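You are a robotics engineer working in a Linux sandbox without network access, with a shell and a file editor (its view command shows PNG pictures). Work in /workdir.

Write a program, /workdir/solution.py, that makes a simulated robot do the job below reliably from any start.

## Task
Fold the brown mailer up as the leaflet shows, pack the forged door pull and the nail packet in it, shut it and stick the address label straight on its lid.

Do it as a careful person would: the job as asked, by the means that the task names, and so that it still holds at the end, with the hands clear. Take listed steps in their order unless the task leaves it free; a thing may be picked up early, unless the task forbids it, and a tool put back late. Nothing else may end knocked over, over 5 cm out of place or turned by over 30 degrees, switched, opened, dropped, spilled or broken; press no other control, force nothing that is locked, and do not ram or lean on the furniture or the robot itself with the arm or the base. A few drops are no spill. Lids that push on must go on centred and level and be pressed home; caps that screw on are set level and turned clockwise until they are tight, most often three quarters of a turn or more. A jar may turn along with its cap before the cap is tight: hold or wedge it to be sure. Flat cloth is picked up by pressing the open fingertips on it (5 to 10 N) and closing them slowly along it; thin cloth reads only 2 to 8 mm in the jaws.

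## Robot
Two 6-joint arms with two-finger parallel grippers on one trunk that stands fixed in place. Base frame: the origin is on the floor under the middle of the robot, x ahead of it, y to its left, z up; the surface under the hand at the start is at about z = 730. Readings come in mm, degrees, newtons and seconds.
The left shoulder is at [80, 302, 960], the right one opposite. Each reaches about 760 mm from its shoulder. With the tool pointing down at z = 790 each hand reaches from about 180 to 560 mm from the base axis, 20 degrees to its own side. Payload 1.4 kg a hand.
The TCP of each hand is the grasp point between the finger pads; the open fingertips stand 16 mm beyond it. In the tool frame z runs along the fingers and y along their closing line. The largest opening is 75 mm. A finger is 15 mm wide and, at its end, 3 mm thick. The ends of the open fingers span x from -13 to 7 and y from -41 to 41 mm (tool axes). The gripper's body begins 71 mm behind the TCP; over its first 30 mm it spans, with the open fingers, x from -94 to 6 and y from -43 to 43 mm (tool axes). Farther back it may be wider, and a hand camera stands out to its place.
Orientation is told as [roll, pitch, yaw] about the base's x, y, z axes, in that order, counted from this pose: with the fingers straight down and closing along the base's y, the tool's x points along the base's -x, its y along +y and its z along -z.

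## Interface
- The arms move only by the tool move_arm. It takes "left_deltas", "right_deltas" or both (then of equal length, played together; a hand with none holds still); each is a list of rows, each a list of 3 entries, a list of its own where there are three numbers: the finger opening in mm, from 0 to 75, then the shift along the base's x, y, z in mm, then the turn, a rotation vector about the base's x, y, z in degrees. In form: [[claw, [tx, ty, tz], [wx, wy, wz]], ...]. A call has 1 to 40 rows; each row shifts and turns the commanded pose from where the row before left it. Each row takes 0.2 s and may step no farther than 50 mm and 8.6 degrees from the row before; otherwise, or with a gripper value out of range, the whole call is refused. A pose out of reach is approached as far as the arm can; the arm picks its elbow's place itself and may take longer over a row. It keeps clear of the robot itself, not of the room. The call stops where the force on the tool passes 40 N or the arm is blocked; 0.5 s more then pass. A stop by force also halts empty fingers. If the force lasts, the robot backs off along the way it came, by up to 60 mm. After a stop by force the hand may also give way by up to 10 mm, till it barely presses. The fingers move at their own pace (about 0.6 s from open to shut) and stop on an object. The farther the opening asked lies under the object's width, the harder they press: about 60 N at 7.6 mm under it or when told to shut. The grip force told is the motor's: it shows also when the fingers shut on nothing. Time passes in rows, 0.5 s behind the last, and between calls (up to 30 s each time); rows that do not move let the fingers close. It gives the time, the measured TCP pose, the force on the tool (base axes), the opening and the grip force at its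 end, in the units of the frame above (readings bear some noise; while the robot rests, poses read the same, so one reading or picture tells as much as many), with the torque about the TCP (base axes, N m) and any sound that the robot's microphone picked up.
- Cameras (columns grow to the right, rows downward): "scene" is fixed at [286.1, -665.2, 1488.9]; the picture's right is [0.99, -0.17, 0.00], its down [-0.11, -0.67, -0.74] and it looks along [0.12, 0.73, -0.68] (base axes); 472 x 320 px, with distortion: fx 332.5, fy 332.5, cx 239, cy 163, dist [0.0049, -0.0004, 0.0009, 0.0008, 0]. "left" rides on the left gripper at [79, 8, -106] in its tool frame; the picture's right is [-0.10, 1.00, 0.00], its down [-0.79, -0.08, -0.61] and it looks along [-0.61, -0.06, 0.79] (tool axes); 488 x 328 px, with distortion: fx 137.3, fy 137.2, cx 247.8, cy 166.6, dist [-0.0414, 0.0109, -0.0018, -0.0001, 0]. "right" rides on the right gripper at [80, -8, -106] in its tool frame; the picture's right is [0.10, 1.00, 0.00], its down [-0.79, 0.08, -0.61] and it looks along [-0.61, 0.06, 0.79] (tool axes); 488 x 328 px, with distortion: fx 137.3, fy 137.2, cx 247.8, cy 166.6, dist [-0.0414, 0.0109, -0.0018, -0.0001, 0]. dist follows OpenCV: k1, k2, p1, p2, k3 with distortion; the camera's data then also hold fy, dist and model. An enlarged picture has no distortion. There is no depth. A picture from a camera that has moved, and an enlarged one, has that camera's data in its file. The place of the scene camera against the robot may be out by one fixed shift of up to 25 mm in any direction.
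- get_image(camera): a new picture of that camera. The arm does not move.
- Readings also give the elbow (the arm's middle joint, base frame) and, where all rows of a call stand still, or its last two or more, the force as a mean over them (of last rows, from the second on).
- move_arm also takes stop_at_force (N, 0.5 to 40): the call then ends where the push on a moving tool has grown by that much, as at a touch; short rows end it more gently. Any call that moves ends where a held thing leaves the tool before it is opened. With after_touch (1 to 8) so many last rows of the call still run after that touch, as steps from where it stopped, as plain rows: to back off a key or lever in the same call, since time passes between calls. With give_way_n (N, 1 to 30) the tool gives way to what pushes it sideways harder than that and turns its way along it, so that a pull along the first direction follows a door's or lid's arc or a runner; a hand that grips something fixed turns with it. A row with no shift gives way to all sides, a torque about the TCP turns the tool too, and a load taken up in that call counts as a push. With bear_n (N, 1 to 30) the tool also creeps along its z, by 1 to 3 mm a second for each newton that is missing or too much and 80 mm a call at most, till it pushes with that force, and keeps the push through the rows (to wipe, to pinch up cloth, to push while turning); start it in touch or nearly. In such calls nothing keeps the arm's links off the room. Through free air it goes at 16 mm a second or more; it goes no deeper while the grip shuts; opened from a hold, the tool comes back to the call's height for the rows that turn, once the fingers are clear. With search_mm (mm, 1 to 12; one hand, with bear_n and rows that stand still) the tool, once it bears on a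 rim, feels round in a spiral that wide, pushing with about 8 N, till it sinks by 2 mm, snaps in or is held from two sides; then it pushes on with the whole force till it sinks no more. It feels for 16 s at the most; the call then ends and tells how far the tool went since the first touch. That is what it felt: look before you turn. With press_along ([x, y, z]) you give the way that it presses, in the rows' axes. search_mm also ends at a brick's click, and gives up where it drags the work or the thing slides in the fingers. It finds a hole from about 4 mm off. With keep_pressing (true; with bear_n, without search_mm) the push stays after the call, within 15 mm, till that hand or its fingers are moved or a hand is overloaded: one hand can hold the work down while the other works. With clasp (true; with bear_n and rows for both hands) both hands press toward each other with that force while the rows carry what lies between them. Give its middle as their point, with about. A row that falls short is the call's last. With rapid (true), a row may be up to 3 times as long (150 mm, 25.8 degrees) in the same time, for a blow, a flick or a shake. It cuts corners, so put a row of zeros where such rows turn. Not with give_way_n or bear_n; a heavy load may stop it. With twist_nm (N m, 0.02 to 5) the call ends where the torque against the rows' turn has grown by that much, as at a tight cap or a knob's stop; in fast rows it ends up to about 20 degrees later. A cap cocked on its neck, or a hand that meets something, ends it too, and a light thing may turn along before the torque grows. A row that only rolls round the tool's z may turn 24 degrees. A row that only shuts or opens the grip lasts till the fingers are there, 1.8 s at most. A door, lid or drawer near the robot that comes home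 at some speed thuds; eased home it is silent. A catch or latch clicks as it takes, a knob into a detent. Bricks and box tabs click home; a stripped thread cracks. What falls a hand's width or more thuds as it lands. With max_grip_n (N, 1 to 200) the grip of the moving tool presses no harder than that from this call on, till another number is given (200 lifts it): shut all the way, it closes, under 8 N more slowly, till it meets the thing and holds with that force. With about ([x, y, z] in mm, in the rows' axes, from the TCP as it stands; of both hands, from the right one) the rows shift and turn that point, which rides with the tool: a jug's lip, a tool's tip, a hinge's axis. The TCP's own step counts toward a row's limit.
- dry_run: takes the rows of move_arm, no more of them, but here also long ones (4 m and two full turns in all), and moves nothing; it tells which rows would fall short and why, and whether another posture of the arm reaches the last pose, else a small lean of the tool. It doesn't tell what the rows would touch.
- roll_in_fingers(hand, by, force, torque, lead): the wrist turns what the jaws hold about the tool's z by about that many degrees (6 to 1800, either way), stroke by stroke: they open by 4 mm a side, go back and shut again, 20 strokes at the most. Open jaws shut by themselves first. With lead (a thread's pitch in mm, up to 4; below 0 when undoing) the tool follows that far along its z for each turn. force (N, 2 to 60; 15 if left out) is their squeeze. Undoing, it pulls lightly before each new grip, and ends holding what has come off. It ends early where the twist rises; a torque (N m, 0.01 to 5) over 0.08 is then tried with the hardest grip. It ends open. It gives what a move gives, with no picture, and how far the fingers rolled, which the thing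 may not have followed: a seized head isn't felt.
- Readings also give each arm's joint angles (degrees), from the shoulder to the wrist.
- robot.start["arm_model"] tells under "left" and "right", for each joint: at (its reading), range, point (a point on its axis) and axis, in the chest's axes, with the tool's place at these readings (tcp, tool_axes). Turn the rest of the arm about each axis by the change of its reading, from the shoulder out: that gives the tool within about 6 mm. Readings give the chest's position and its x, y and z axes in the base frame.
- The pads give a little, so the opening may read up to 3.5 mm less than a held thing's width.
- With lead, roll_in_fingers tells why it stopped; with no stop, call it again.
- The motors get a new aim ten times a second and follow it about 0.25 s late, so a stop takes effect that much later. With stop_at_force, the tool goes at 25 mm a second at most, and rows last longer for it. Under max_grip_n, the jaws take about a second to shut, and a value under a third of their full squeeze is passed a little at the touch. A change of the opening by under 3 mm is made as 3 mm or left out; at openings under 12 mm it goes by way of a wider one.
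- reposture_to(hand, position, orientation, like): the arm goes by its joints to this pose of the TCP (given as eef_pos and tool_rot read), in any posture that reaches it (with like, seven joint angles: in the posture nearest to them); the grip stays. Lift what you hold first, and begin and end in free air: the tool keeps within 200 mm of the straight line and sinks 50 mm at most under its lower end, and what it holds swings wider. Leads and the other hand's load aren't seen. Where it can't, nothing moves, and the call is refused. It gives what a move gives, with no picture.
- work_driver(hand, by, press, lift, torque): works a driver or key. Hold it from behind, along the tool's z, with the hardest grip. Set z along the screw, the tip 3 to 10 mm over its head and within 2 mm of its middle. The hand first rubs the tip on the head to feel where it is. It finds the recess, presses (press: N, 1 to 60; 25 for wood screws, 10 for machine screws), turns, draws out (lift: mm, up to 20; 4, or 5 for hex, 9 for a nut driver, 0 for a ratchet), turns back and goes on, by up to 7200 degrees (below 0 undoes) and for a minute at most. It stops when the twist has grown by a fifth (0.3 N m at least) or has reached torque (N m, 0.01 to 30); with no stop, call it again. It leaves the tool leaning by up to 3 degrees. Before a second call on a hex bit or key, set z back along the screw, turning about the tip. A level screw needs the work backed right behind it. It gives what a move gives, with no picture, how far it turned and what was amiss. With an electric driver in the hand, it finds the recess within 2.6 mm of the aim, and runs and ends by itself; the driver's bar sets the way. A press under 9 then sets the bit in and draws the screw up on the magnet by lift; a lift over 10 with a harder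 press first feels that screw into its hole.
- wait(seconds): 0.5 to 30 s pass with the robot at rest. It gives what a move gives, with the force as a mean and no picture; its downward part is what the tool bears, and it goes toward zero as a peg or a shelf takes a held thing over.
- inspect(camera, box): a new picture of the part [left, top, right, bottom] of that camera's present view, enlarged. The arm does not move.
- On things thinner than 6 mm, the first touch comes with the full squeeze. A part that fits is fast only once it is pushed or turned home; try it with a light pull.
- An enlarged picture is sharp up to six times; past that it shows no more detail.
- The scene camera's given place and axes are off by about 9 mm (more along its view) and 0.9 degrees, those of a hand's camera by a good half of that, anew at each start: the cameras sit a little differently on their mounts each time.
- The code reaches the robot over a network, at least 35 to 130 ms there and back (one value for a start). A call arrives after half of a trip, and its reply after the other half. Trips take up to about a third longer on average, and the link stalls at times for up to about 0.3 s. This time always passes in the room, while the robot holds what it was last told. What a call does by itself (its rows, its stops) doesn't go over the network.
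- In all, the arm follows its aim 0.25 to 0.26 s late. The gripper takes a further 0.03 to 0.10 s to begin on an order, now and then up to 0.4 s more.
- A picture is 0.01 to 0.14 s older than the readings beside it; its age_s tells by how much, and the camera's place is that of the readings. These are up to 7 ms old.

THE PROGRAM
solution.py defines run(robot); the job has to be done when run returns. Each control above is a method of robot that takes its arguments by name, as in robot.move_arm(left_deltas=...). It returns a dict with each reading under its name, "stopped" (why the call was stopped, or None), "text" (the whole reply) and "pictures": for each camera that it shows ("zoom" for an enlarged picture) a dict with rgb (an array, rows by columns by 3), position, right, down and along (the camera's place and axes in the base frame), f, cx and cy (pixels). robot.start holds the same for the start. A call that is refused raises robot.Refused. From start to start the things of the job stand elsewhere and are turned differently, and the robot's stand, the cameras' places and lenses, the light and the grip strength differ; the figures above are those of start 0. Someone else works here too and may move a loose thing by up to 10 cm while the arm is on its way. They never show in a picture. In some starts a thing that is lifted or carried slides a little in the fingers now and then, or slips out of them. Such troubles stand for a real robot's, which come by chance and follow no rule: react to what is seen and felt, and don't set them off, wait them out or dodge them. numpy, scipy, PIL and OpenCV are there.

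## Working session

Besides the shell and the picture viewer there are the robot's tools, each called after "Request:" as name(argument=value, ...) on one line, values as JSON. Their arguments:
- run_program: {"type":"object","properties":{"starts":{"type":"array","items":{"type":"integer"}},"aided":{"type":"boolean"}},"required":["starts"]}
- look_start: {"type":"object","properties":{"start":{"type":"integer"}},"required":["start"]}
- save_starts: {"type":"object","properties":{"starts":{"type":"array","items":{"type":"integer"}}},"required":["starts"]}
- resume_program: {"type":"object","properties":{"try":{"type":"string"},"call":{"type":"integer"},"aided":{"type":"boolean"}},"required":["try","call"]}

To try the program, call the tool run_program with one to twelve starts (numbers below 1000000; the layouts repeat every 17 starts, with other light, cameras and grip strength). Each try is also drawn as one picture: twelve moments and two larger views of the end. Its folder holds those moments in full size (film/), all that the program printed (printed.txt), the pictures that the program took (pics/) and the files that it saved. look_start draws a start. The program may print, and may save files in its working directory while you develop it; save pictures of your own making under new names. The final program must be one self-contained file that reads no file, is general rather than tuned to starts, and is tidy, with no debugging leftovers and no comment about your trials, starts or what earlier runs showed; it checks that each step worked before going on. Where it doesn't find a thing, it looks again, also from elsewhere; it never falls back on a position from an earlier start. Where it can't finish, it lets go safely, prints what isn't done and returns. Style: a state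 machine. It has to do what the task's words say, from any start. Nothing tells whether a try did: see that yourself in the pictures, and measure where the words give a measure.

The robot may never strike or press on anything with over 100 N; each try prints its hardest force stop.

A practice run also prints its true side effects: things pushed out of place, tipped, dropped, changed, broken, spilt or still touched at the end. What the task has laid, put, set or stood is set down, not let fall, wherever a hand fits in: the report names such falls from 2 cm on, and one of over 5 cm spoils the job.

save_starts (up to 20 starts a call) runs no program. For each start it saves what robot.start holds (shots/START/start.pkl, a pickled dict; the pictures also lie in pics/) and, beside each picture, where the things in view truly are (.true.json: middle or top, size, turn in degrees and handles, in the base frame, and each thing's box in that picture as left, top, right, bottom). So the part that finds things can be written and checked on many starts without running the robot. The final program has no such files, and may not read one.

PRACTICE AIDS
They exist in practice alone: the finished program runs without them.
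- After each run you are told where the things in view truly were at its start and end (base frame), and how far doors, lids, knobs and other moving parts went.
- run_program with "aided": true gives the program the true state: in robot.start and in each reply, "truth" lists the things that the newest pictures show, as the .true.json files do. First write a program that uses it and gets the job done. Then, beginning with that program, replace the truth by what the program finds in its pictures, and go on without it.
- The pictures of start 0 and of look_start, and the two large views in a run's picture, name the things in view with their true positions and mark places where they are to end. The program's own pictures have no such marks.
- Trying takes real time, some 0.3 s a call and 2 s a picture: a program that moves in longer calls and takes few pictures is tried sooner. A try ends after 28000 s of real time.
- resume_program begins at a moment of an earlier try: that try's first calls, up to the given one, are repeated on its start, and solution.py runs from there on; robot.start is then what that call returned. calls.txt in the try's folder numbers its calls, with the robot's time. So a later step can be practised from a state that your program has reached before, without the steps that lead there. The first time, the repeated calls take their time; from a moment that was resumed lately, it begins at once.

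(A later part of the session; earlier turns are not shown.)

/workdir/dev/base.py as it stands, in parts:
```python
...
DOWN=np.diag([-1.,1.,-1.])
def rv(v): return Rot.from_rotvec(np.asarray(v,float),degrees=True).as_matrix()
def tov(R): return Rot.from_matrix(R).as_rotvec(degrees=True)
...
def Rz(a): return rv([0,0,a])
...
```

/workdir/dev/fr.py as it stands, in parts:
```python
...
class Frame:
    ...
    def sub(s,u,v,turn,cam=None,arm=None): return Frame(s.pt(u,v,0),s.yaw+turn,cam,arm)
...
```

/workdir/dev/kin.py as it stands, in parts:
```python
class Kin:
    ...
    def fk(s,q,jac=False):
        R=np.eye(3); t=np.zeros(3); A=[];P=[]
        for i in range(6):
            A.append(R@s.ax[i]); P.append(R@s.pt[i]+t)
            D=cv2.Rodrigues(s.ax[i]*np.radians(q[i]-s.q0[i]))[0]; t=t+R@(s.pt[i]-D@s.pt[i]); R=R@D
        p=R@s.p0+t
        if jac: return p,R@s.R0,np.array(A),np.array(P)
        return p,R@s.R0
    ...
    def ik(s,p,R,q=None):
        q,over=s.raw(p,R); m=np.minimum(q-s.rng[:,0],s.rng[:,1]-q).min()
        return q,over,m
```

View /workdir/runs/024_start9/film.png

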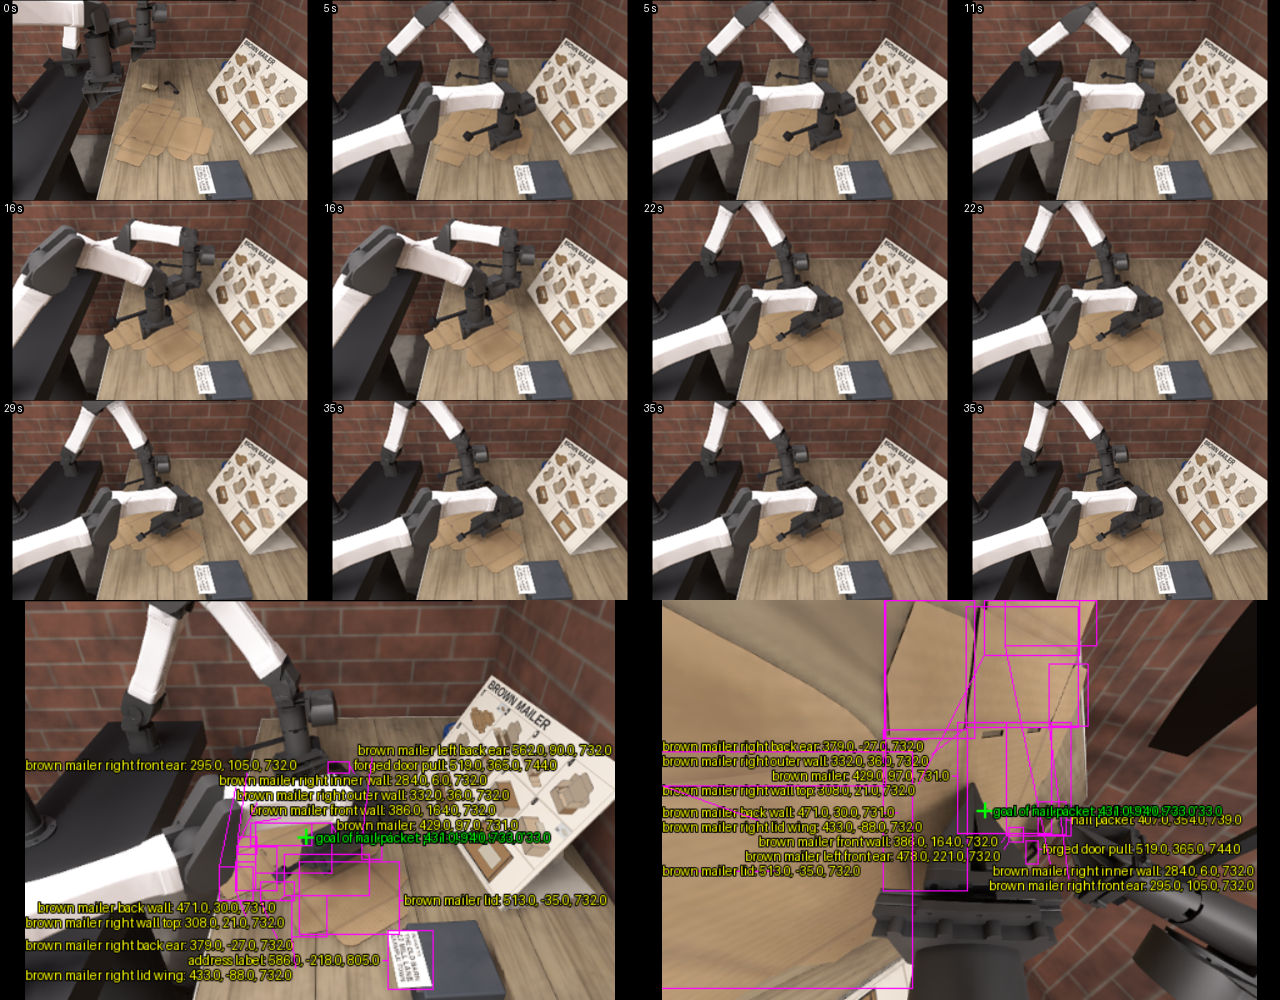

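```bash
cd /workdir && ls v pics start0/pics runs/024_start9 runs/024_start9/pics && cat dev/lay.py && cat shots/0/pics/000_scene.true.json | head -c 2500
```

```text
pics:

runs/024_start9:
calls.txt
film
film.png
log.pkl
pics
printed.txt
solution.py

runs/024_start9/pics:
000_left.json
000_left.png
000_right.json
000_right.png
000_scene.json
000_scene.png
001_zoom.json
001_zoom.png
018_zoom.json
018_zoom.png
020_zoom.json
020_zoom.png
023_zoom.json
023_zoom.png
024_zoom.json
024_zoom.png
036_zoom.json
036_zoom.png
039_zoom.json
039_zoom.png

start0/pics:
000_left.json
000_left.png
000_right.json
000_right.png
000_scene.json
000_scene.png

v:
a.png
all_scene.png
cal_005_start1.pkl
cal_005_start9.pkl
m.png
rect_raw.png
s0_left.png
s0_right.png
s0_scene.png
import json,pickle,numpy as np,cv2
G={}
for f in('base','kin','flat'): exec(open(f'/workdir/dev/{f}.py').read(),G)
def truth(n):
    T={}
    for c in['scene','left','right']:
        for t in json.load(open(f'/workdir/shots/{n}/pics/000_{c}.true.json'))['things']: T[t['name']]=t
    return T
if __name__=='__main__':
  ims=[]
  for n in range(17):
    T=truth(n); st=pickle.load(open(f'/workdir/shots/{n}/start.pkl','rb'))
    s=0.27; Wd,H=int(1300*s),int(900*s)
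    gx,gy=np.meshgrid(900-np.arange(H)/s,650-np.arange(Wd)/s,indexing='ij'); X=np.stack([gx,gy,np.full_like(gx,730)],-1)
    p=st['pictures']['scene']; uv=G['proj'](p,X).astype(np.float32); im=cv2.remap(p['rgb'],uv[...,0],uv[...,1],cv2.INTER_LINEAR)
    px=lambda P:np.round(np.c_[(650-P[:,1])*s,(900-P[:,0])*s]).astype(np.int32)
    def poly(P,c,yaw,col): cv2.polylines(im,[px(np.array(P,float)@G['Rz'](yaw)[:2,:2].T+c[:2])],True,col,1,cv2.LINE_AA)
    rect=lambda a,b:[(-a/2,-b/2),(a/2,-b/2),(a/2,b/2),(-a/2,b/2)]
    m=T.get('brown mailer')
    if m: poly(G['OUTLINE'],np.array(m['centre']),m['yaw'],(255,255,0)); poly(rect(176,108),np.array(m['centre']),m['yaw'],(255,255,0))
    for k,col in(('forged door pull',(255,0,0)),('nail packet',(0,255,0)),('address label',(0,255,255))):
        if k in T:
            t=T[k]; poly(rect(*t['size'][:2]),np.array(t['centre']),t['yaw'],col)
            if 'label' in k: poly(np.array(rect(120,118))+[0,60],np.array(t['centre']),t['yaw'],col)
    for y in(300,-300): cv2.circle(im,tuple(px(np.array([[60,y]]))[0].tolist()),4,(255,0,255),-1)
    cv2.putText(im,f"{n} {m['centre'][:2] if m else ''} {m['yaw'] if m else ''}",(2,12),0,.42,(255,255,255),1)
    ims.append(im)
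  ims+= [ims[0]*0]*3
  cv2.imwrite('/workdir/v/a.png',np.vstack([np.hstack(ims[i:i+4]) for i in range(0,20,4)])[...,::-1])
  print(truth(0)['forged door pull'],truth(0)['address label'],truth(0)['nail packet'])
{"time_s": 0.0, "things": [{"name": "brown mailer", "centre": [461.0, 122.0, 731.0], "size": [176.0, 108.0, 3.0], "yaw": -144.0, "tilt": 0, "foot_top_z": [730.0, 733.0], "box": [219, 148, 278, 188]}, {"name": "forged door pull", "centre": [532.0, 425.0, 744.0], "size": [134.0, 29.0, 30.0], "yaw": -133.0, "tilt": 0, "foot_top_z": [729.0, 759.0], "box": [242, 105, 263, 123]}, {"name": "brown mailer inside", "top": [463.0, 119.0, 733.0], "size": [132.0, 81.0], "yaw": -144.0}, {"name": "nail packet", "centre": [419.0, 307.0, 739.0], "size": [75.0, 36.0, 18.0], "yaw": 31.0, "tilt": 0, "foot_top_z": [730.0, 748.0], "box": [225, 126, 239, 140]}, {"name": "address label", "centre": [386.0, -305.0, 805.0], "size": [89.0, 45.0, 0.0], "yaw": -126.0, "tilt": 0, "foot_top_z": [805.0, 806.0], "box": [233, 254, 268, 295]}, {"name": "brown mailer right inner wall", "centre": [322.0, 22.0, 731.0], "handles": [[309.0, 12.0, 731.0]], "moves": "turns", "axis": [-0.59, 0.81, 0.0], "pivot": [343.0, 37.0, 731.0], "now": 0.0, "shut_open": [90.0, 0.0], "box": [194, 181, 228, 206]}, {"name": "brown mailer right wall top", "centre": [345.0, 39.0, 731.0], "moves": "turns", "axis": [-0.59, 0.81, 0.0], "pivot": [348.0, 41.0, 731.0], "now": 0.0, "shut_open": [90.0, 0.0], "box": [206, 180, 229, 198]}, {"name": "brown mailer right outer wall", "centre": [369.0, 56.0, 731.0], "moves": "turns", "axis": [-0.59, 0.81, 0.0], "pivot": [390.0, 71.0, 731.0], "now": -0.0, "shut_open": [90.0, 0.0], "box": [206, 171, 241, 197]}, {"name": "brown mailer right back ear", "centre": [419.0, -4.0, 731.0], "handles":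 [[402.0, -12.0, 731.0]], "moves": "turns", "axis": [-0.59, 0.81, 0.0], "pivot": [439.0, 8.0, 731.0], "now": 0.0, "shut_open": [90.0, 0.0], "box": [232, 188, 254, 202]}, {"name": "brown mailer front wall", "centre": [415.0, 187.0, 731.0], "moves": "turns", "axis": [0.81, 0.59, 0.0], "pivot": [429.0, 166.0, 731.0], "now": 0.0, "shut_open": [90.0, 0.0], "box": [209, 142, 254, 171]}, {"name": "brown mailer left front ear", "centre": [503.0, 249.0, 731.0], "handles": [[520.0, 257.0, 731.0]], "moves": "turns", "axis": [0.59, -0.81, 0.0], "pivot": [483.0, 237.0, 731.0], "now": -0.0, "shut_open": [90.0, 0.0], "box": [245, 138, 262, 148]}, {"name": "brown mailer right front ear", "centre": [327.0, 122.0, 731.0], "handles": [[315.0, 108.0, 731.0]], "moves": "turns", "axis": [-0.59, 0.81, 0.0], "pivot": [345.0, 138.0, 731.0], "now": -0.0, "shut_open": [90.0, 0.0], "box": [202, 164, 219, 178]}, {"name": "
```

```bash
cd /workdir && python3 dev/lay.py >/dev/null && ls runs/002_start4/pics runs/003_start15/pics | head -40
```

```text
runs/002_start4/pics:
000_left.json
000_left.png
000_right.json
000_right.png
000_scene.json
000_scene.png
001_zoom.json
001_zoom.png
002_zoom.json
002_zoom.png
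003_zoom.json
003_zoom.png
004_zoom.json
004_zoom.png
005_zoom.json
005_zoom.png
006_zoom.json
006_zoom.png
007_zoom.json
007_zoom.png
008_right.json
008_right.png

runs/003_start15/pics:
000_left.json
000_left.png
000_right.json
000_right.png
000_scene.json
000_scene.png
026_zoom.json
026_zoom.png
027_zoom.json
027_zoom.png
028_zoom.json
028_zoom.png
029_zoom.json
029_zoom.png
030_zoom.json
```

View /workdir/v/a.png

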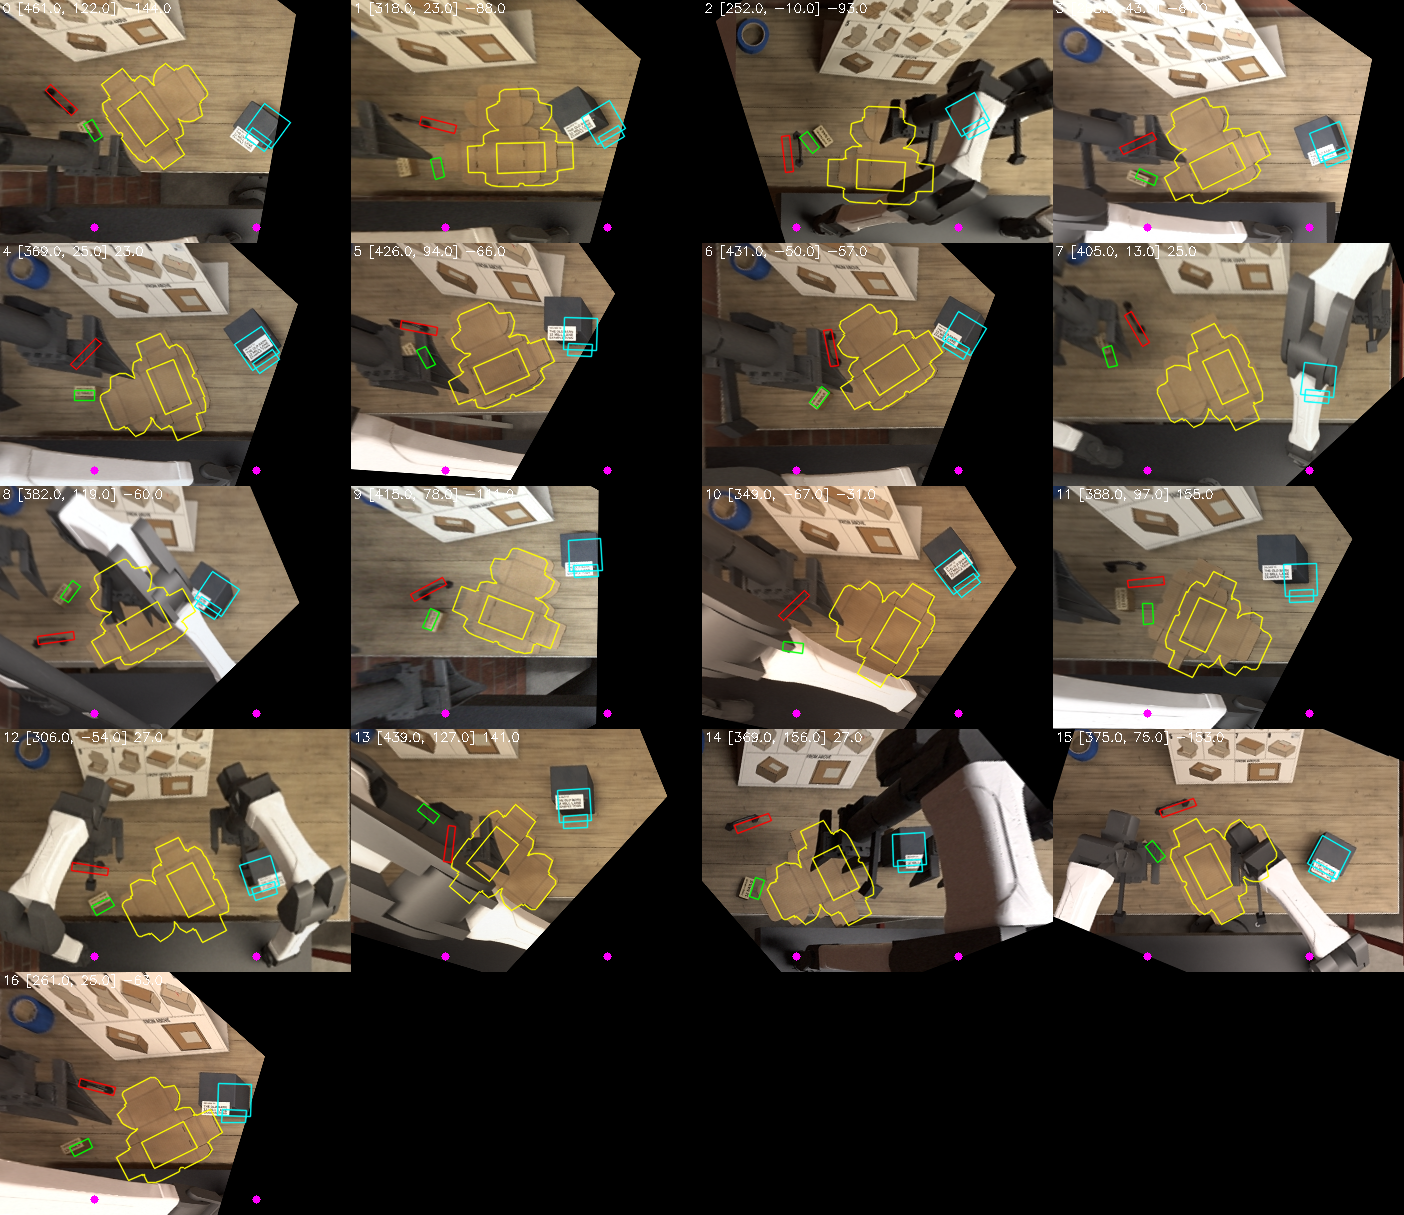

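```bash
cd /workdir && cat > dev/e10.py <<'EOF'
def exp(b):
    rng=np.random.default_rng(1); out=[]; N=900
    def ori(s):
        az=rng.uniform(-20,150); lean=rng.uniform(0,60); d=np.array([np.cos(np.radians(az)),s*np.sin(np.radians(az)),0])
        if rng.random()<.6: az=rng.uniform(60,150); d=np.array([np.cos(np.radians(az)),s*np.sin(np.radians(az)),0])
        return rv(np.cross([0,0,1],d)*lean)@Rz(rng.uniform(-150,150))@DOWN
    while len(out)<N:
        c=np.array([rng.uniform(320,420),rng.uniform(-60,80),790.]); a=np.radians(rng.uniform(-50,50)); d=np.array([np.sin(a),np.cos(a),rng.uniform(-.15,.15)])
        S={'left':1,'right':-1}; R={h:ori(S[h]) for h in S}; seps=np.linspace(300,20,36)
        if any(b.K[h].ik(c+S[h]*d*s/2,R[h])[1]>0 or b.K[h].ik(c+S[h]*d*s/2,R[h])[2]<3 for h in S for s in(300,160,20)): continue
        cl={h:float(rng.choice([0,0,36,75])) for h in S}; rows={}
        for h in S:
            p0,R0=b.cmd[h]; p1=np.array([380,S[h]*330,900.]); p2=c+S[h]*d*150
            rows[h+'_deltas']=[[cl[h],(p1-p0).tolist(),[0,0,0]],[cl[h],(p2-p1).tolist(),tov(R[h]@R0.T).tolist()]]+[[cl[h],(-S[h]*d*4).tolist(),[0,0,0]]]*35
        try: r=b.robot.dry_run(**rows)
        except b.robot.Refused as e: print('ref',e); out.append(None); continue
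        if len(out)<4: print({k:v for k,v in r.items() if k not in('pictures','truth')})
        out.append((c,d,R,cl,r['text']))
    pickle.dump((out,{k:v for k,v in b.robot.start.items() if k!='pictures'}),open('guard.pkl','wb'))
EOF
cat dev/base.py dev/kin.py dev/cal1.py dev/fr.py dev/e10.py > solution.py
```

```text
(no output)
```

Request:
run_program(starts=[9], aided=true)

```text
start 9: the program ran to its end; ended at 50 s after 900 calls; force stops 0; side effects: none; picture: runs/025_start9/film.png
truly, at the start (base frame, mm): brown mailer middle [415.0, 78.0, 731.0], turned -111.0 degrees; forged door pull middle [519.0, 365.0, 744.0], turned 118.0 degrees; brown mailer inside top [419.0, 77.0, 733.0], turned -111.0 degrees; nail packet middle [407.0, 354.0, 739.0], turned 157.0 degrees; address label middle [586.0, -218.0, 805.0], turned -87.0 degrees; brown mailer left front ear middle [381.0, 207.0, 731.0], turned to -0.0 degrees (shut 90.0, open 0.0); brown mailer right front ear middle [303.0, 5.0, 731.0], turned to -0.0 degrees (shut 90.0, open 0.0); brown mailer left inner wall middle [477.0, 238.0, 731.0], turned to 0.0 degrees (shut 90.0, open 0.0); brown mailer right inner wall middle [353.0, -82.0, 731.0], turned to 0.0 degrees (shut 90.0, open 0.0); brown mailer left wall top middle [466.0, 211.0, 731.0], turned to 0.0 degrees (shut 90.0, open 0.0); brown mailer right wall top middle [363.0, -55.0, 731.0], turned to 0.0 degrees (shut 90.0, open 0.0); brown mailer left outer wall middle [456.0, 184.0, 731.0], turned to -0.0 degrees (shut 90.0, open 0.0); brown mailer right outer wall middle [374.0, -28.0, 731.0], turned to -0.0 degrees (shut 90.0, open 0.0); brown mailer front wall middle [341.0, 107.0, 731.0], turned to 0.0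 degrees (shut 90.0, open 0.0); brown mailer right back ear middle [449.0, -51.0, 731.0], turned to 0.0 degrees (shut 90.0, open 0.0); brown mailer left back ear middle [527.0, 151.0, 731.0], turned to 0.0 degrees (shut 90.0, open 0.0)
truly, at the end (base frame, mm): brown mailer middle [415.0, 78.0, 731.0], turned -111.0 degrees; forged door pull middle [519.0, 365.0, 744.0], turned 118.0 degrees; brown mailer inside top [419.0, 77.0, 733.0], turned -111.0 degrees; nail packet middle [407.0, 354.0, 739.0], turned 157.0 degrees; address label middle [586.0, -218.0, 805.0], turned -87.0 degrees; brown mailer left front ear middle [381.0, 207.0, 731.0], turned to -0.0 degrees (shut 90.0, open 0.0); brown mailer right front ear middle [303.0, 5.0, 731.0], turned to -0.0 degrees (shut 90.0, open 0.0); brown mailer left inner wall middle [477.0, 238.0, 731.0], turned to 0.0 degrees (shut 90.0, open 0.0); brown mailer right inner wall middle [353.0, -82.0, 731.0], turned to 0.0 degrees (shut 90.0, open 0.0); brown mailer left wall top middle [466.0, 211.0, 731.0], turned to 0.0 degrees (shut 90.0, open 0.0); brown mailer right wall top middle [363.0, -55.0, 731.0], turned to 0.0 degrees (shut 90.0, open 0.0); brown mailer right outer wall middle [374.0, -28.0, 731.0], turned to -0.0 degrees (shut 90.0, open 0.0); brown mailer left outer wall middle [456.0, 184.0, 731.0], turned to -0.0 degrees (shut 90.0, open 0.0); brown mailer front wall middle [341.0, 107.0, 731.0], turned to 0.0 degrees (shut 90.0, open 0.0); brown mailer right back ear middle [449.0, -51.0, 731.0], turned to 0.0 degrees (shut 90.0, open 0.0); brown mailer left back ear middle [527.0, 151.0, 731.0], turned to 0.0 degrees (shut 90.0, open 0.0)
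truly, parts that move: brown mailer left front ear turns from 90 (shut) to 0 (open) degrees: -0 at the start, -0 to -0 on the way, -0 at the end; brown mailer right front ear turns from 90 (shut) to 0 (open) degrees: -0 at the start, -0 to -0 on the way, -0 at the end; brown mailer left inner wall turns from 90 (shut) to 0 (open) degrees: 0 at the start, 0 to 0 on the way, 0 at the end; brown mailer right inner wall turns from 90 (shut) to 0 (open) degrees: 0 at the start, 0 to 0 on the way, 0 at the end; brown mailer left wall top turns from 90 (shut) to 0 (open) degrees: 0 at the start, 0 to 0 on the way, 0 at the end; brown mailer right wall top turns from 90 (shut) to 0 (open) degrees: 0 at the start, 0 to 0 on the way, 0 at the end; brown mailer left outer wall turns from 90 (shut) to 0 (open) degrees: -0 at the start, -0 to -0 on the way, -0 at the end; brown mailer right outer wall turns from 90 (shut) to 0 (open) degrees: -0 at the start, -0 to -0 on the way, -0 at the end
{'stopped': None, 'text': 'every row is in reach', 'every row is in reach': ''}
{'stopped': None, 'text': 'every row is in reach', 'every row is in reach': ''}
{'stopped': None, 'text': 'every row is in reach', 'every row is in reach': ''}
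{'stopped': None, 'text': 'every row is in reach', 'every row is in reach': ''}
```

```bash
cd /workdir && python3 -c "
import pickle,collections,re
out,st=pickle.load(open('runs/025_start9/guard.pkl','rb'))
c=collections.Counter(re.sub(r'[-\d.]+','#',o[4])[:300] for o in out if o)
for k,v in c.most_common(12): print(v,k)
for o in out[:60]:
    if 'every' not in o[4]: print(o[4][:400])
"; grep -h -i "other arm" runs/*/printed.txt | head -5
```

```text
748 every row is in reach
32 left hand would fall short: row # (row #: the arm would meet the other arm; short by # mm and # degrees; another posture of the arm reaches the last pose)
25 right hand would fall short: row # (row #: the arm would meet the other arm; short by # mm and # degrees; another posture of the arm reaches the last pose)
23 left hand would fall short: row # (row #: the arm would meet the other arm; short by # mm and # degrees; no clear posture reaches the last pose from here; it does with the tool turned by [#, #, #] degrees about the base axes)
7 left hand would fall short: row #, #, #, #, #, #, #, #, #, #, #, #, #, #, #, #, #, #, #, #, #, #, #, #, #, #, #, #, #, #, #, #, #, #, #, # (row #: the arm would meet the robot's body; short by # mm and # degrees; another posture of the arm reaches the last pose)
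5 right hand would fall short: row #, #, #, #, # (row #: the arm would meet the robot's body; short by # mm and # degrees; another posture of the arm reaches the last pose)
5 right hand would fall short: row #, #, #, #, #, #, #, #, #, #, #, #, #, #, #, #, #, #, #, #, #, #, #, #, #, #, #, #, #, #, #, #, #, #, #, # (row #: the arm would meet the robot's body; short by # mm and # degrees; another posture of the arm reaches the last pose)
4 right hand would fall short: row #, #, #, #, #, #, # (row #: the arm would meet the robot's body; short by # mm and # degrees; another posture of the arm reaches the last pose)
4 left hand would fall short: row #, #, # (row #: the arm would meet the robot's body; short by # mm and # degrees; another posture of the arm reaches the last pose)
3 right hand would fall short: row #, #, #, # (row #: the arm would meet the robot's body; short by # mm and # degrees; another posture of the arm reaches the last pose)
2 left hand would fall short: row #, #, #, # (row #: the arm would meet the robot's body; short by # mm and # degrees; no clear posture reaches the last pose from here; it does with the tool turned by [#, #, #] degrees about the base axes)
2 right hand would fall short: row #, #, #, #, #, # (row #: the arm would meet the robot's body; short by # mm and # degrees; another posture of the arm reaches the last pose)
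right hand would fall short: row 2, 3, 4, 5, 6 (row 2: the arm would meet the robot's body; short by 35.0 mm and 6.0 degrees; another posture of the arm reaches the last pose)
left hand would fall short: row 21 (row 21: the arm would meet the other arm; short by 4.0 mm and 0.0 degrees; no clear posture reaches the last pose from here; it does with the tool turned by [-14.0, -6.0, 1.0] degrees about the base axes)
left hand would fall short: row 36 (row 36: the arm would meet the other arm; short by 4.0 mm and 0.0 degrees; another posture of the arm reaches the last pose)
left hand would fall short: row 29 (row 29: the arm would meet the other arm; short by 3.0 mm and 0.0 degrees; no clear posture reaches the last pose from here; it does with the tool turned by [0.0, 15.0, -1.0] degrees about the base axes)
right hand would fall short: row 36 (row 36: the arm would meet the other arm; short by 4.0 mm and 0.0 degrees; another posture of the arm reaches the last pose)
left hand would fall short: row 2, 3, 4, 5, 6, 7, 8, 9, 10, 11, 12, 13, 14, 15, 16, 17, 18, 19, 20, 21, 22, 23, 24, 25, 26, 27, 28, 29, 30, 31, 32, 33, 34, 35, 36, 37 (row 2: the arm would meet the robot's body; short by 80.0 mm and 36.0 degrees; no clear posture reaches the last pose from here; it does with the tool turned by [-14.0, 2.0, -3.0] degrees about the base axes)
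  ! right hand out of reach, approached as far as the arm can row 1 (row 1: the arm would meet the other arm; short by 19.0 mm and 0.0 degrees)
  ! right hand out of reach, approached as far as the arm can row 1 (row 1: the arm would meet the other arm; short by 21.0 mm and 0.0 degrees)
  ! right hand out of reach, approached as far as the arm can row 1 (row 1: the arm would meet the other arm; short by 28.0 mm and 1.0 degrees)
  ! right hand out of reach, approached as far as the arm can row 1 (row 1: the arm would meet the other arm; short by 24.0 mm and 0.0 degrees)
  ! right hand out of reach, approached as far as the arm can row 1 (row 1: the arm would meet the other arm; short by 29.0 mm and 0.0 degrees)
```

```bash
cd /workdir && cat > dev/g1.py <<'EOF'
import pickle,re,sys
for f in('base','kin'): exec(open(f'/workdir/dev/{f}.py').read())
out,st=pickle.load(open('runs/025_start9/guard.pkl','rb'))
K={h:Kin(st,h) for h in('left','right')}; S={'left':1,'right':-1}
print(st['left_eef_pos'],st['right_eef_pos'])
n=0
for c,d,R,cl,t in out:
    m=re.search(r'\(row (\d+): the arm would meet the other',t)
    lean=[np.degrees(np.arccos(-R[h][2,2])) for h in S]
    if m and n<25:
        n+=1; k=int(m.group(1)); print(t[:5],k,300-8*(k-2),np.array(lean),-R['left'][:,2]*100,-R['right'][:,2]*100,d*100)
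print()
n=0
for c,d,R,cl,t in out:
    lean=[np.degrees(np.arccos(-R[h][2,2])) for h in S]
    if 'every' in t and max(lean)<15 and n<10: n+=1; print(np.array(lean),d*100,cl)
EOF
python3 dev/g1.py
```

```text
[351.2, 303.0, 945.9] [268.8, -57.5, 976.2]
left  21 148 [ 4.1 16. ] [ 0.7  7.1 99.7] [-19.3 -19.8  96.1] [-69.7  71.7   4.2]
left  36 28 [39.2  2. ] [-28.4  56.5  77.5] [ 0.6 -3.5 99.9] [-50.2  86.5   1.8]
left  29 84 [ 3.8 24.6] [-5.4  3.9 99.8] [ -2.8 -41.6  90.9] [ 7.3 99.7 -2.4]
right 36 28 [46.9 21.4] [19.4 70.3 68.4] [ 27.9 -23.4  93.1] [-6.6 99.8 -4.4]
left  34 44 [12.7  9.8] [21.9  0.7 97.6] [  3.1 -16.7  98.5] [56.7 82.4  5.3]
left  32 60 [ 1.9 44.6] [-2.5  2.3 99.9] [ -5.5 -70.   71.2] [74.3 66.9 12.4]
left  34 44 [44.4 10.6] [-42.9  55.2  71.5] [  4.4 -17.9  98.3] [-52.   85.4   4.8]
left  33 52 [12.6 44.2] [-14.7  16.1  97.6] [ 23.2 -65.7  71.7] [ 61.3  79.  -10.9]
right 26 108 [11.8 36.7] [-10.   17.8  97.9] [ 32.6 -50.1  80.2] [41.2 91.1 -7.5]
left  20 156 [10.9  6.2] [16.5  9.2 98.2] [ 8.8 -6.2 99.4] [-71.3  70.1   8.5]
right 31 68 [14.2 12.1] [-7.5 23.4 96.9] [ -9.2 -18.9  97.8] [-71.   70.4 -11.4]
right 21 148 [51.3 16. ] [31.5 71.5 62.5] [26.7  7.3 96.1] [49.7 86.8 -0.4]
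right 22 140 [13.4 14.1] [-9.5 21.1 97.3] [ -2.1 -24.3  97. ] [ 53.2  84.7 -12.1]
left  30 76 [19.6  5.7] [ 9.  32.3 94.2] [-4.3 -9.  99.5] [71.8 69.6 -5.1]
left  23 132 [20.3  0.8] [ 5.7 34.3 93.8] [  0.5  -1.3 100. ] [-17.7  98.4   2.6]
right 33 52 [49.7 33.9] [-42.7  63.2  64.6] [-46.4 -30.8  83. ] [-20.6  97.9  13. ]
right 25 116 [ 9.  21.7] [ 1.6 15.6 98.8] [-17.7 -32.4  92.9] [-67.2  74.    2.4]
left  30 76 [22.7 26.4] [12.5 36.5 92.3] [ -5.  -44.2  89.6] [73.4 67.9 14.6]
left  30 76 [21.1 20.4] [-11.   34.2  93.3] [-18.3 -29.7  93.7] [-3.4 99.9 -5.4]
right 20 156 [28.7 10.2] [-31.6  36.2  87.7] [ 13.7 -11.2  98.4] [39.5 91.9 -2. ]
right 35 36 [17.5 23.8] [-20.2  22.3  95.4] [-28.4 -28.7  91.5] [-6.7 99.8  0.8]
left  25 116 [8.2 4.3] [ 0.6 14.3 99. ] [-2.6 -7.1 99.7] [-51.9  85.5  11.6]
left  34 44 [ 9.4 26.9] [-0.4 16.4 98.6] [ 22.2 -39.5  89.2] [-25.2  96.8   5.6]
left  26 108 [24.7  7.9] [-21.   36.1  90.9] [  3.7 -13.3  99. ] [69.7 71.7 12.7]
left  35 36 [30.2  9.7] [-18.8  46.6  86.5] [  5.5 -15.9  98.6] [70.6 70.9  8. ]

[4.9 6.8] [-27.7  96.1  11.2] {'left': 36.0, 'right': 36.0}
[14.6 12.8] [-53.3  84.6   3.8] {'left': 75.0, 'right': 75.0}
[10.2 12.6] [-17.2  98.5  -4.5] {'left': 0.0, 'right': 75.0}
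[ 8.9 11.7] [-31.   95.1  10.9] {'left': 36.0, 'right': 75.0}
[14.3 12.9] [48.1 87.7  9.8] {'left': 0.0, 'right': 75.0}
[13.8  7.9] [-45.5  89.    7.4] {'left': 0.0, 'right': 36.0}
[12.5  2.7] [-18.3  98.3   5.6] {'left': 0.0, 'right': 36.0}
[10.9  4.1] [35.5 93.5  3.5] {'left': 36.0, 'right': 75.0}
[ 5.6 10.3] [34.8 93.8  7.6] {'left': 75.0, 'right': 0.0}
[ 6.6 13.2] [-5.4 99.9  6.8] {'left': 0.0, 'right': 0.0}
```

```bash
cd /workdir && cat > dev/g1.py <<'EOF'
import pickle,re,sys,itertools
for f in('base','kin'): exec(open(f'/workdir/dev/{f}.py').read())
out,st=pickle.load(open('runs/025_start9/guard.pkl','rb'))
K={h:Kin(st,h) for h in('left','right')}; S={'left':1,'right':-1}
def pts(h,p,R):
    q=K[h].ik(p,R)[0]; t,R_,A,P=K[h].fk(q,True); W=p-R@K[h].w
    return dict(sh=P[1],el=P[2],j4=P[3],j5=P[4],W=W,j6=P[5],mot=p+R@[-43,0,-100],tcp=p,cam=p+R@[80,0,-120],mid=p+R@[-20,0,-50])
def seg(a,b,c,d):
    t=np.linspace(0,1,15)[:,None]; X=a+(b-a)*t; u=d-c; s=np.clip((X-c)@u/max(u@u,1e-9),0,1); return np.linalg.norm(X-c-s[:,None]*u,axis=1).min()
G=[('el','j4'),('j4','W'),('W','mot'),('j5','j5'),('mot','mot'),('cam','cam'),('mid','tcp'),('j6','cam')]
pairs=list(itertools.combinations_with_replacement(range(len(G)),2))
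def feat(c,d,R,s):
    a,b=[pts(h,c+S[h]*d*s/2,R[h]) for h in S]
    return [min(seg(a[G[i][0]],a[G[i][1]],b[G[j][0]],b[G[j][1]]),seg(b[G[i][0]],b[G[i][1]],a[G[j][0]],a[G[j][1]])) for i,j in pairs]
hit=[];free=[]
for c,d,R,cl,t in out:
    m=re.search(r'\(row (\d+): the arm would meet the other',t)
    if m: hit.append(feat(c,d,R,300-8*(int(m.group(1))-2)))
    elif 'every' in t: free.append(np.min([feat(c,d,R,s) for s in(20,52,100)],0))
hit=np.array(hit);free=np.array(free)
for k,(i,j) in enumerate(pairs): print(G[i],G[j],'free',np.percentile(free[:,k],[0,1,5]),'hit',np.percentile(hit[:,k],[0,10,50,90,100]))
pickle.dump((hit,free),open('/tmp/hf.pkl','wb'))
EOF
python3 dev/g1.py
```

```text
('el', 'j4') ('el', 'j4') free [ 3.8 21.3 50. ] hit [121.  137.6 156.4 193.1 254.6]
('el', 'j4') ('j4', 'W') free [ 6.6 22.2 49. ] hit [120.3 136.1 148.8 175.2 243.9]
('el', 'j4') ('W', 'mot') free [67.2 73.6 83.4] hit [133.9 144.2 155.3 178.5 242.6]
('el', 'j4') ('j5', 'j5') free [49.6 60.4 68.6] hit [104.8 110.5 125.8 154.4 209.8]
('el', 'j4') ('mot', 'mot') free [124.8 132.9 137.4] hit [157.5 162.4 177.1 196.8 246.1]
('el', 'j4') ('cam', 'cam') free [ 90.8 105.1 114.2] hit [106.7 127.3 217.8 282.  320.7]
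('el', 'j4') ('mid', 'tcp') free [176.4 183.2 188.5] hit [197.1 204.  214.6 230.2 264.6]
('el', 'j4') ('j6', 'cam') free [ 90.8 102.6 108.5] hit [106.7 127.3 158.1 173.4 219.8]
('j4', 'W') ('j4', 'W') free [ 5.9 19.8 46.2] hit [116.9 125.5 134.1 169.7 231.8]
('j4', 'W') ('W', 'mot') free [ 6.1 19.9 45.1] hit [ 97.7 112.1 126.3 153.6 221.8]
('j4', 'W') ('j5', 'j5') free [ 4.   9.7 22.6] hit [ 85.2  91.6 103.8 141.  197.7]
('j4', 'W') ('mot', 'mot') free [53.6 61.4 71.9] hit [ 97.8 112.2 130.9 155.5 221.8]
('j4', 'W') ('cam', 'cam') free [17.4 35.2 56.2] hit [ 44.9  64.4 176.3 237.9 287.1]
('j4', 'W') ('mid', 'tcp') free [108.2 112.4 119.1] hit [130.2 137.6 150.6 173.9 199.1]
('j4', 'W') ('j6', 'cam') free [17.4 31.7 41.4] hit [ 44.9  64.4 118.4 133.4 199.7]
('W', 'mot') ('W', 'mot') free [ 0.2  8.2 28.4] hit [ 59.2  77.3 105.1 137.9 194.9]
('W', 'mot') ('j5', 'j5') free [ 3.1 12.4 24.9] hit [ 84.7  90.6 102.8 131.8 198.9]
('W', 'mot') ('mot', 'mot') free [ 5.4 14.3 29.2] hit [ 59.2  77.3 105.1 137.9 194.9]
('W', 'mot') ('cam', 'cam') free [ 3.3 13.3 33.7] hit [  2.7  52.5 148.8 213.9 271.9]
('W', 'mot') ('mid', 'tcp') free [42.5 49.2 55.5] hit [ 67.7  80.1  97.5 134.9 168.9]
('W', 'mot') ('j6', 'cam') free [ 0.5  2.2 12.5] hit [  2.7  51.1  95.2 123.7 179.2]
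('j5', 'j5') ('j5', 'j5') free [ 3.2 14.1 28.4] hit [ 82.2  87.1  96.5 140.3 213.9]
('j5', 'j5') ('mot', 'mot') free [54.6 61.7 72.3] hit [ 92.1 101.3 114.  141.  198.9]
('j5', 'j5') ('cam', 'cam') free [31.8 43.2 58.6] hit [ 42.4  67.1 173.8 222.1 253.3]
('j5', 'j5') ('mid', 'tcp') free [104.4 111.5 121.9] hit [123.5 133.5 146.5 162.9 183.2]
('j5', 'j5') ('j6', 'cam') free [25.1 31.8 42.5] hit [ 42.4  61.5  98.9 115.5 160.7]
('mot', 'mot') ('mot', 'mot') free [ 7.1 15.7 29.8] hit [ 59.2  77.3 105.1 137.9 195.1]
('mot', 'mot') ('cam', 'cam') free [12.7 28.7 43. ] hit [ 10.5  61.1 150.8 213.9 271.9]
('mot', 'mot') ('mid', 'tcp') free [42.5 49.2 55.5] hit [ 67.7  80.1  97.5 134.9 168.9]
('mot', 'mot') ('j6', 'cam') free [12.7 19.6 26. ] hit [ 10.5  60.3  95.2 123.9 179.2]
('cam', 'cam') ('cam', 'cam') free [ 5.6 17.  43.6] hit [ 36.6 106.9 239.3 332.7 396.4]
('cam', 'cam') ('mid', 'tcp') free [53.  75.  88.3] hit [ 64.9  92.1 154.2 224.6 276.7]
('cam', 'cam') ('j6', 'cam') free [ 2.7  6.6 15.5] hit [  8.2  39.2 154.3 221.  276.6]
('mid', 'tcp') ('mid', 'tcp') free [ 1.2  6.8 16.6] hit [ 20.   28.   67.1 134.7 165.7]
('mid', 'tcp') ('j6', 'cam') free [53.  71.4 75.9] hit [ 64.9  86.7 113.7 147.2 169.2]
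('j6', 'cam') ('j6', 'cam') free [0.6 1.5 6.9] hit [  2.   32.2 102.5 125.6 199.3]
```

```bash
cd /workdir && python3 - <<'EOF'
s=open('dev/e10.py').read()
s=s.replace("N=900","N=700").replace("for s in(300,160,20))","for s in(300,160,0))")
s=s.replace("p2=c+S[h]*d*150","p2=c-(h=='right')*d*300").replace("(-S[h]*d*4).tolist(),[0,0,0]]]*35","((h=='right')*d*10).tolist(),[0,0,0]]]*30")
s=s.replace("b.K[h].ik(c+S[h]*d*s/2,R[h])[1]>0 or b.K[h].ik(c+S[h]*d*s/2,R[h])[2]<3","b.K[h].ik(c-(h=='right')*d*s,R[h])[1]>0 or b.K[h].ik(c-(h=='right')*d*s,R[h])[2]<3")
s=s.replace("rng.uniform(-60,80),790.","rng.uniform(-20,120),790.").replace("        if len(out)<4: print({k:v for k,v in r.items() if k not in('pictures','truth')})\n","")
open('dev/e10.py','w').write(s)
EOF
cat dev/base.py dev/kin.py dev/cal1.py dev/fr.py dev/e10.py > solution.py
```

```text
(no output)
```

Request:
run_program(starts=[9])

```text
start 9: the program ran to its end; ended at 39 s after 700 calls; force stops 0; side effects: none; picture: runs/026_start9/film.png
truly, at the start (base frame, mm): brown mailer middle [415.0, 78.0, 731.0], turned -111.0 degrees; forged door pull middle [519.0, 365.0, 744.0], turned 118.0 degrees; brown mailer inside top [419.0, 77.0, 733.0], turned -111.0 degrees; nail packet middle [407.0, 354.0, 739.0], turned 157.0 degrees; address label middle [586.0, -218.0, 805.0], turned -87.0 degrees; brown mailer left front ear middle [381.0, 207.0, 731.0], turned to -0.0 degrees (shut 90.0, open 0.0); brown mailer right front ear middle [303.0, 5.0, 731.0], turned to -0.0 degrees (shut 90.0, open 0.0); brown mailer left inner wall middle [477.0, 238.0, 731.0], turned to 0.0 degrees (shut 90.0, open 0.0); brown mailer right inner wall middle [353.0, -82.0, 731.0], turned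 to 0.0 degrees (shut 90.0, open 0.0); brown mailer left wall top middle [466.0, 211.0, 731.0], turned to 0.0 degrees (shut 90.0, open 0.0); brown mailer right wall top middle [363.0, -55.0, 731.0], turned to 0.0 degrees (shut 90.0, open 0.0); brown mailer left outer wall middle [456.0, 184.0, 731.0], turned to -0.0 degrees (shut 90.0, open 0.0); brown mailer right outer wall middle [374.0, -28.0, 731.0], turned to -0.0 degrees (shut 90.0, open 0.0); brown mailer front wall middle [341.0, 107.0, 731.0], turned to 0.0 degrees (shut 90.0, open 0.0); brown mailer right back ear middle [449.0, -51.0, 731.0], turned to 0.0 degrees (shut 90.0, open 0.0); brown mailer left back ear middle [527.0, 151.0, 731.0], turned to 0.0 degrees (shut 90.0, open 0.0)
truly, at the end (base frame, mm): brown mailer middle [415.0, 78.0, 731.0], turned -111.0 degrees; forged door pull middle [519.0, 365.0, 744.0], turned 118.0 degrees; brown mailer inside top [419.0, 77.0, 733.0], turned -111.0 degrees; nail packet middle [407.0, 354.0, 739.0], turned 157.0 degrees; address label middle [586.0, -218.0, 805.0], turned -87.0 degrees; brown mailer left front ear middle [381.0, 207.0, 731.0], turned to -0.0 degrees (shut 90.0, open 0.0); brown mailer right front ear middle [303.0, 5.0, 731.0], turned to -0.0 degrees (shut 90.0, open 0.0); brown mailer left inner wall middle [477.0, 238.0, 731.0], turned to 0.0 degrees (shut 90.0, open 0.0); brown mailer right inner wall middle [353.0, -82.0, 731.0], turned to 0.0 degrees (shut 90.0, open 0.0); brown mailer left wall top middle [466.0, 211.0, 731.0], turned to 0.0 degrees (shut 90.0, open 0.0); brown mailer right wall top middle [363.0, -55.0, 731.0], turned to 0.0 degrees (shut 90.0, open 0.0); brown mailer right outer wall middle [374.0, -28.0,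 731.0], turned to -0.0 degrees (shut 90.0, open 0.0); brown mailer left outer wall middle [456.0, 184.0, 731.0], turned to -0.0 degrees (shut 90.0, open 0.0); brown mailer front wall middle [341.0, 107.0, 731.0], turned to 0.0 degrees (shut 90.0, open 0.0); brown mailer right back ear middle [449.0, -51.0, 731.0], turned to 0.0 degrees (shut 90.0, open 0.0); brown mailer left back ear middle [527.0, 151.0, 731.0], turned to 0.0 degrees (shut 90.0, open 0.0)
truly, parts that move: brown mailer left front ear turns from 90 (shut) to 0 (open) degrees: -0 at the start, -0 to -0 on the way, -0 at the end; brown mailer right front ear turns from 90 (shut) to 0 (open) degrees: -0 at the start, -0 to -0 on the way, -0 at the end; brown mailer left inner wall turns from 90 (shut) to 0 (open) degrees: 0 at the start, 0 to 0 on the way, 0 at the end; brown mailer right inner wall turns from 90 (shut) to 0 (open) degrees: 0 at the start, 0 to 0 on the way, 0 at the end; brown mailer left wall top turns from 90 (shut) to 0 (open) degrees: 0 at the start, 0 to 0 on the way, 0 at the end; brown mailer right wall top turns from 90 (shut) to 0 (open) degrees: 0 at the start, 0 to 0 on the way, 0 at the end; brown mailer left outer wall turns from 90 (shut) to 0 (open) degrees: -0 at the start, -0 to -0 on the way, -0 at the end; brown mailer right outer wall turns from 90 (shut) to 0 (open) degrees: -0 at the start, -0 to -0 on the way, -0 at the end
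```

```bash
cd /workdir && cat > dev/g1.py <<'EOF'
import pickle,re,sys,itertools,collections
for f in('base','kin'): exec(open(f'/workdir/dev/{f}.py').read())
out,st=pickle.load(open('runs/026_start9/guard.pkl','rb'))
K={h:Kin(st,h) for h in('left','right')}; S={'left':1,'right':-1}
def frames(h,p,R):
    q=K[h].ik(p,R)[0]; t,R_,A,P=K[h].fk(q,True); W=p-R@K[h].w
    u=lambda v:v/np.linalg.norm(v)
    f=u(P[3]-P[2]); F3=np.c_[f,A[3],np.cross(f,A[3])]
    z=u(W-P[3]); F4=np.c_[np.cross(A[3],z),A[3],z]
    z=R[:,2]; F5=np.c_[F4[:,0],np.cross(z,F4[:,0]),z]
    return np.array([P[3],W,W,p]),np.array([F3,F4,F5,R])
D=[]
for c,d,R,cl,t in out:
    m=re.search(r'\(row (\d+): the arm would meet the other arm; short by ([\d.]+)',t)
    if m and int(m.group(1))>2: s=300-10*(int(m.group(1))-2)+float(m.group(2)); y=1
    elif 'every' in t: s=0; y=0
    else: continue
    D.append((y,s,frames('left',c,R['left']),[frames('right',c-d*(s+e),R['right']) for e in(0,15,40,80)],cl,d,R))
print(collections.Counter(x[0] for x in D))
pickle.dump(D,open('/tmp/D.pkl','wb'))
for lo,hi in((0,15),(15,25),(25,35),(35,45),(45,60)):
    s=[x[1] for x in D if lo<=np.mean([np.degrees(np.arcsin(-S[h]*x[6][h][:,2]@x[5])) for h in S])<hi]
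    print(lo,hi,len(s),np.percentile(s,[0,10,50,90,100]) if s else '')
EOF
python3 dev/g1.py
```

```text
Counter({1: 298, 0: 262})
0 15 184 [  0.    0.   89.5 155.  209. ]
15 25 161 [  0.   0.  23.  86. 124.]
25 35 140 [ 0.   0.   0.  28.1 69. ]
35 45 54 [0. 0. 0. 0. 0.]
45 60 16 [0. 0. 0. 0. 0.]
```

```bash
cd /workdir && cat > dev/g2.py <<'EOF'
import pickle,numpy as np
from scipy.optimize import least_squares
np.set_printoptions(precision=0,suppress=True,linewidth=200)
D=pickle.load(open('/tmp/D.pkl','rb')); y=np.array([d[0] for d in D])
OL=np.array([d[2][0] for d in D]); FL=np.array([d[2][1] for d in D]); OR=np.array([[e[0] for e in d[3]] for d in D]); FR=np.array([[e[1] for e in d[3]] for d in D])
print(FL[0,1].T@(OL[0,0]-OL[0,1]), FL[0,3].T@(OL[0,2]-OL[0,3]))
S0=[(0,0,0,0,45),(0,-60,0,0,40),(0,-130,0,0,35),(1,40,0,0,40),(1,-40,0,0,40),(2,0,0,0,38),(2,0,0,40,38),(3,-43,0,-95,40),(3,-75,25,-85,25),(3,-75,-25,-85,25),(3,-10,25,-85,25),(3,-10,-25,-85,25),(3,85,0,-120,22),(3,35,0,-125,15),(3,-25,0,-40,22),(3,0,0,0,8)]
L=np.array([s[0] for s in S0]); x0=np.array([s[1:] for s in S0],float)
def dist(x):
    x=x.reshape(-1,4); A=OL[:,L]+np.einsum('nkij,kj->nki',FL[:,L],x[:,:3]); B=OR[:,:,L]+np.einsum('nekij,kj->neki',FR[:,:,L],x[:,:3])
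    return (np.linalg.norm(A[:,None,:,None]-B[:,:,None],axis=-1)-x[:,3][:,None]-x[:,3]).reshape(len(y),4,-1)
def res(x):
    d=dist(x).min(2); return np.r_[np.where(y==1,d[:,0],np.minimum(d[:,0],0)),np.minimum(d[:,1:],0).ravel(),(x-x0.ravel())*.25]
r=least_squares(res,x0.ravel(),loss='soft_l1',f_scale=5,max_nfev=40); x=r.x.reshape(-1,4); print(np.c_[L,x])
d=dist(r.x); print('hit',np.percentile(d[y==1,0].min(1),[0,5,25,50,75,95,100]),'free',np.percentile(d[y==0].min((1,2)),[0,2,10]))
import collections; k=d[y==1,0].argmin(1); print(collections.Counter(tuple(sorted((int(a//len(L)),int(a%len(L))))) for a in k).most_common(20))
EOF
python3 dev/g2.py
```

```text
[  0.  -0. -74.] [ -44.   -0. -166.]
[[   0.    9.   -0.   -1.   50.]
 [   0.  -70.    6.   -0.   33.]
 [   0. -130.    9.    1.   26.]
 [   1.   10.   -0.   -3.   34.]
 [   1.  -70.   -2.   -1.   33.]
 [   2.   -4.    4.    9.   31.]
 [   2.   -0.   -4.   28.   14.]
 [   3.  -35.    1. -100.   13.]
 [   3.  -92.   57.  -82.    4.]
 [   3.  -96.  -59.  -69.    3.]
 [   3.  -19.    5.  -70.   20.]
 [   3.   -9.  -20.  -88.   12.]
 [   3.  102.    3. -127.    4.]
 [   3.   38.   -6. -126.    1.]
 [   3.  -18.   -0.  -44.   12.]
 [   3.   -0.    0.   12.    2.]]
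hit [-10.  -6.  -2.   0.   3.   8.  13.] free [-4. -3. -0.]
[((4, 4), 140), ((0, 4), 52), ((5, 12), 20), ((7, 9), 10), ((4, 12), 10), ((15, 15), 9), ((3, 4), 9), ((3, 12), 8), ((4, 5), 8), ((5, 8), 7), ((5, 9), 4), ((6, 12), 4), ((9, 10), 4), ((6, 9), 3), ((8, 8), 2), ((7, 8), 2), ((1, 4), 2), ((4, 8), 1), ((8, 10), 1), ((0, 2), 1)]
```

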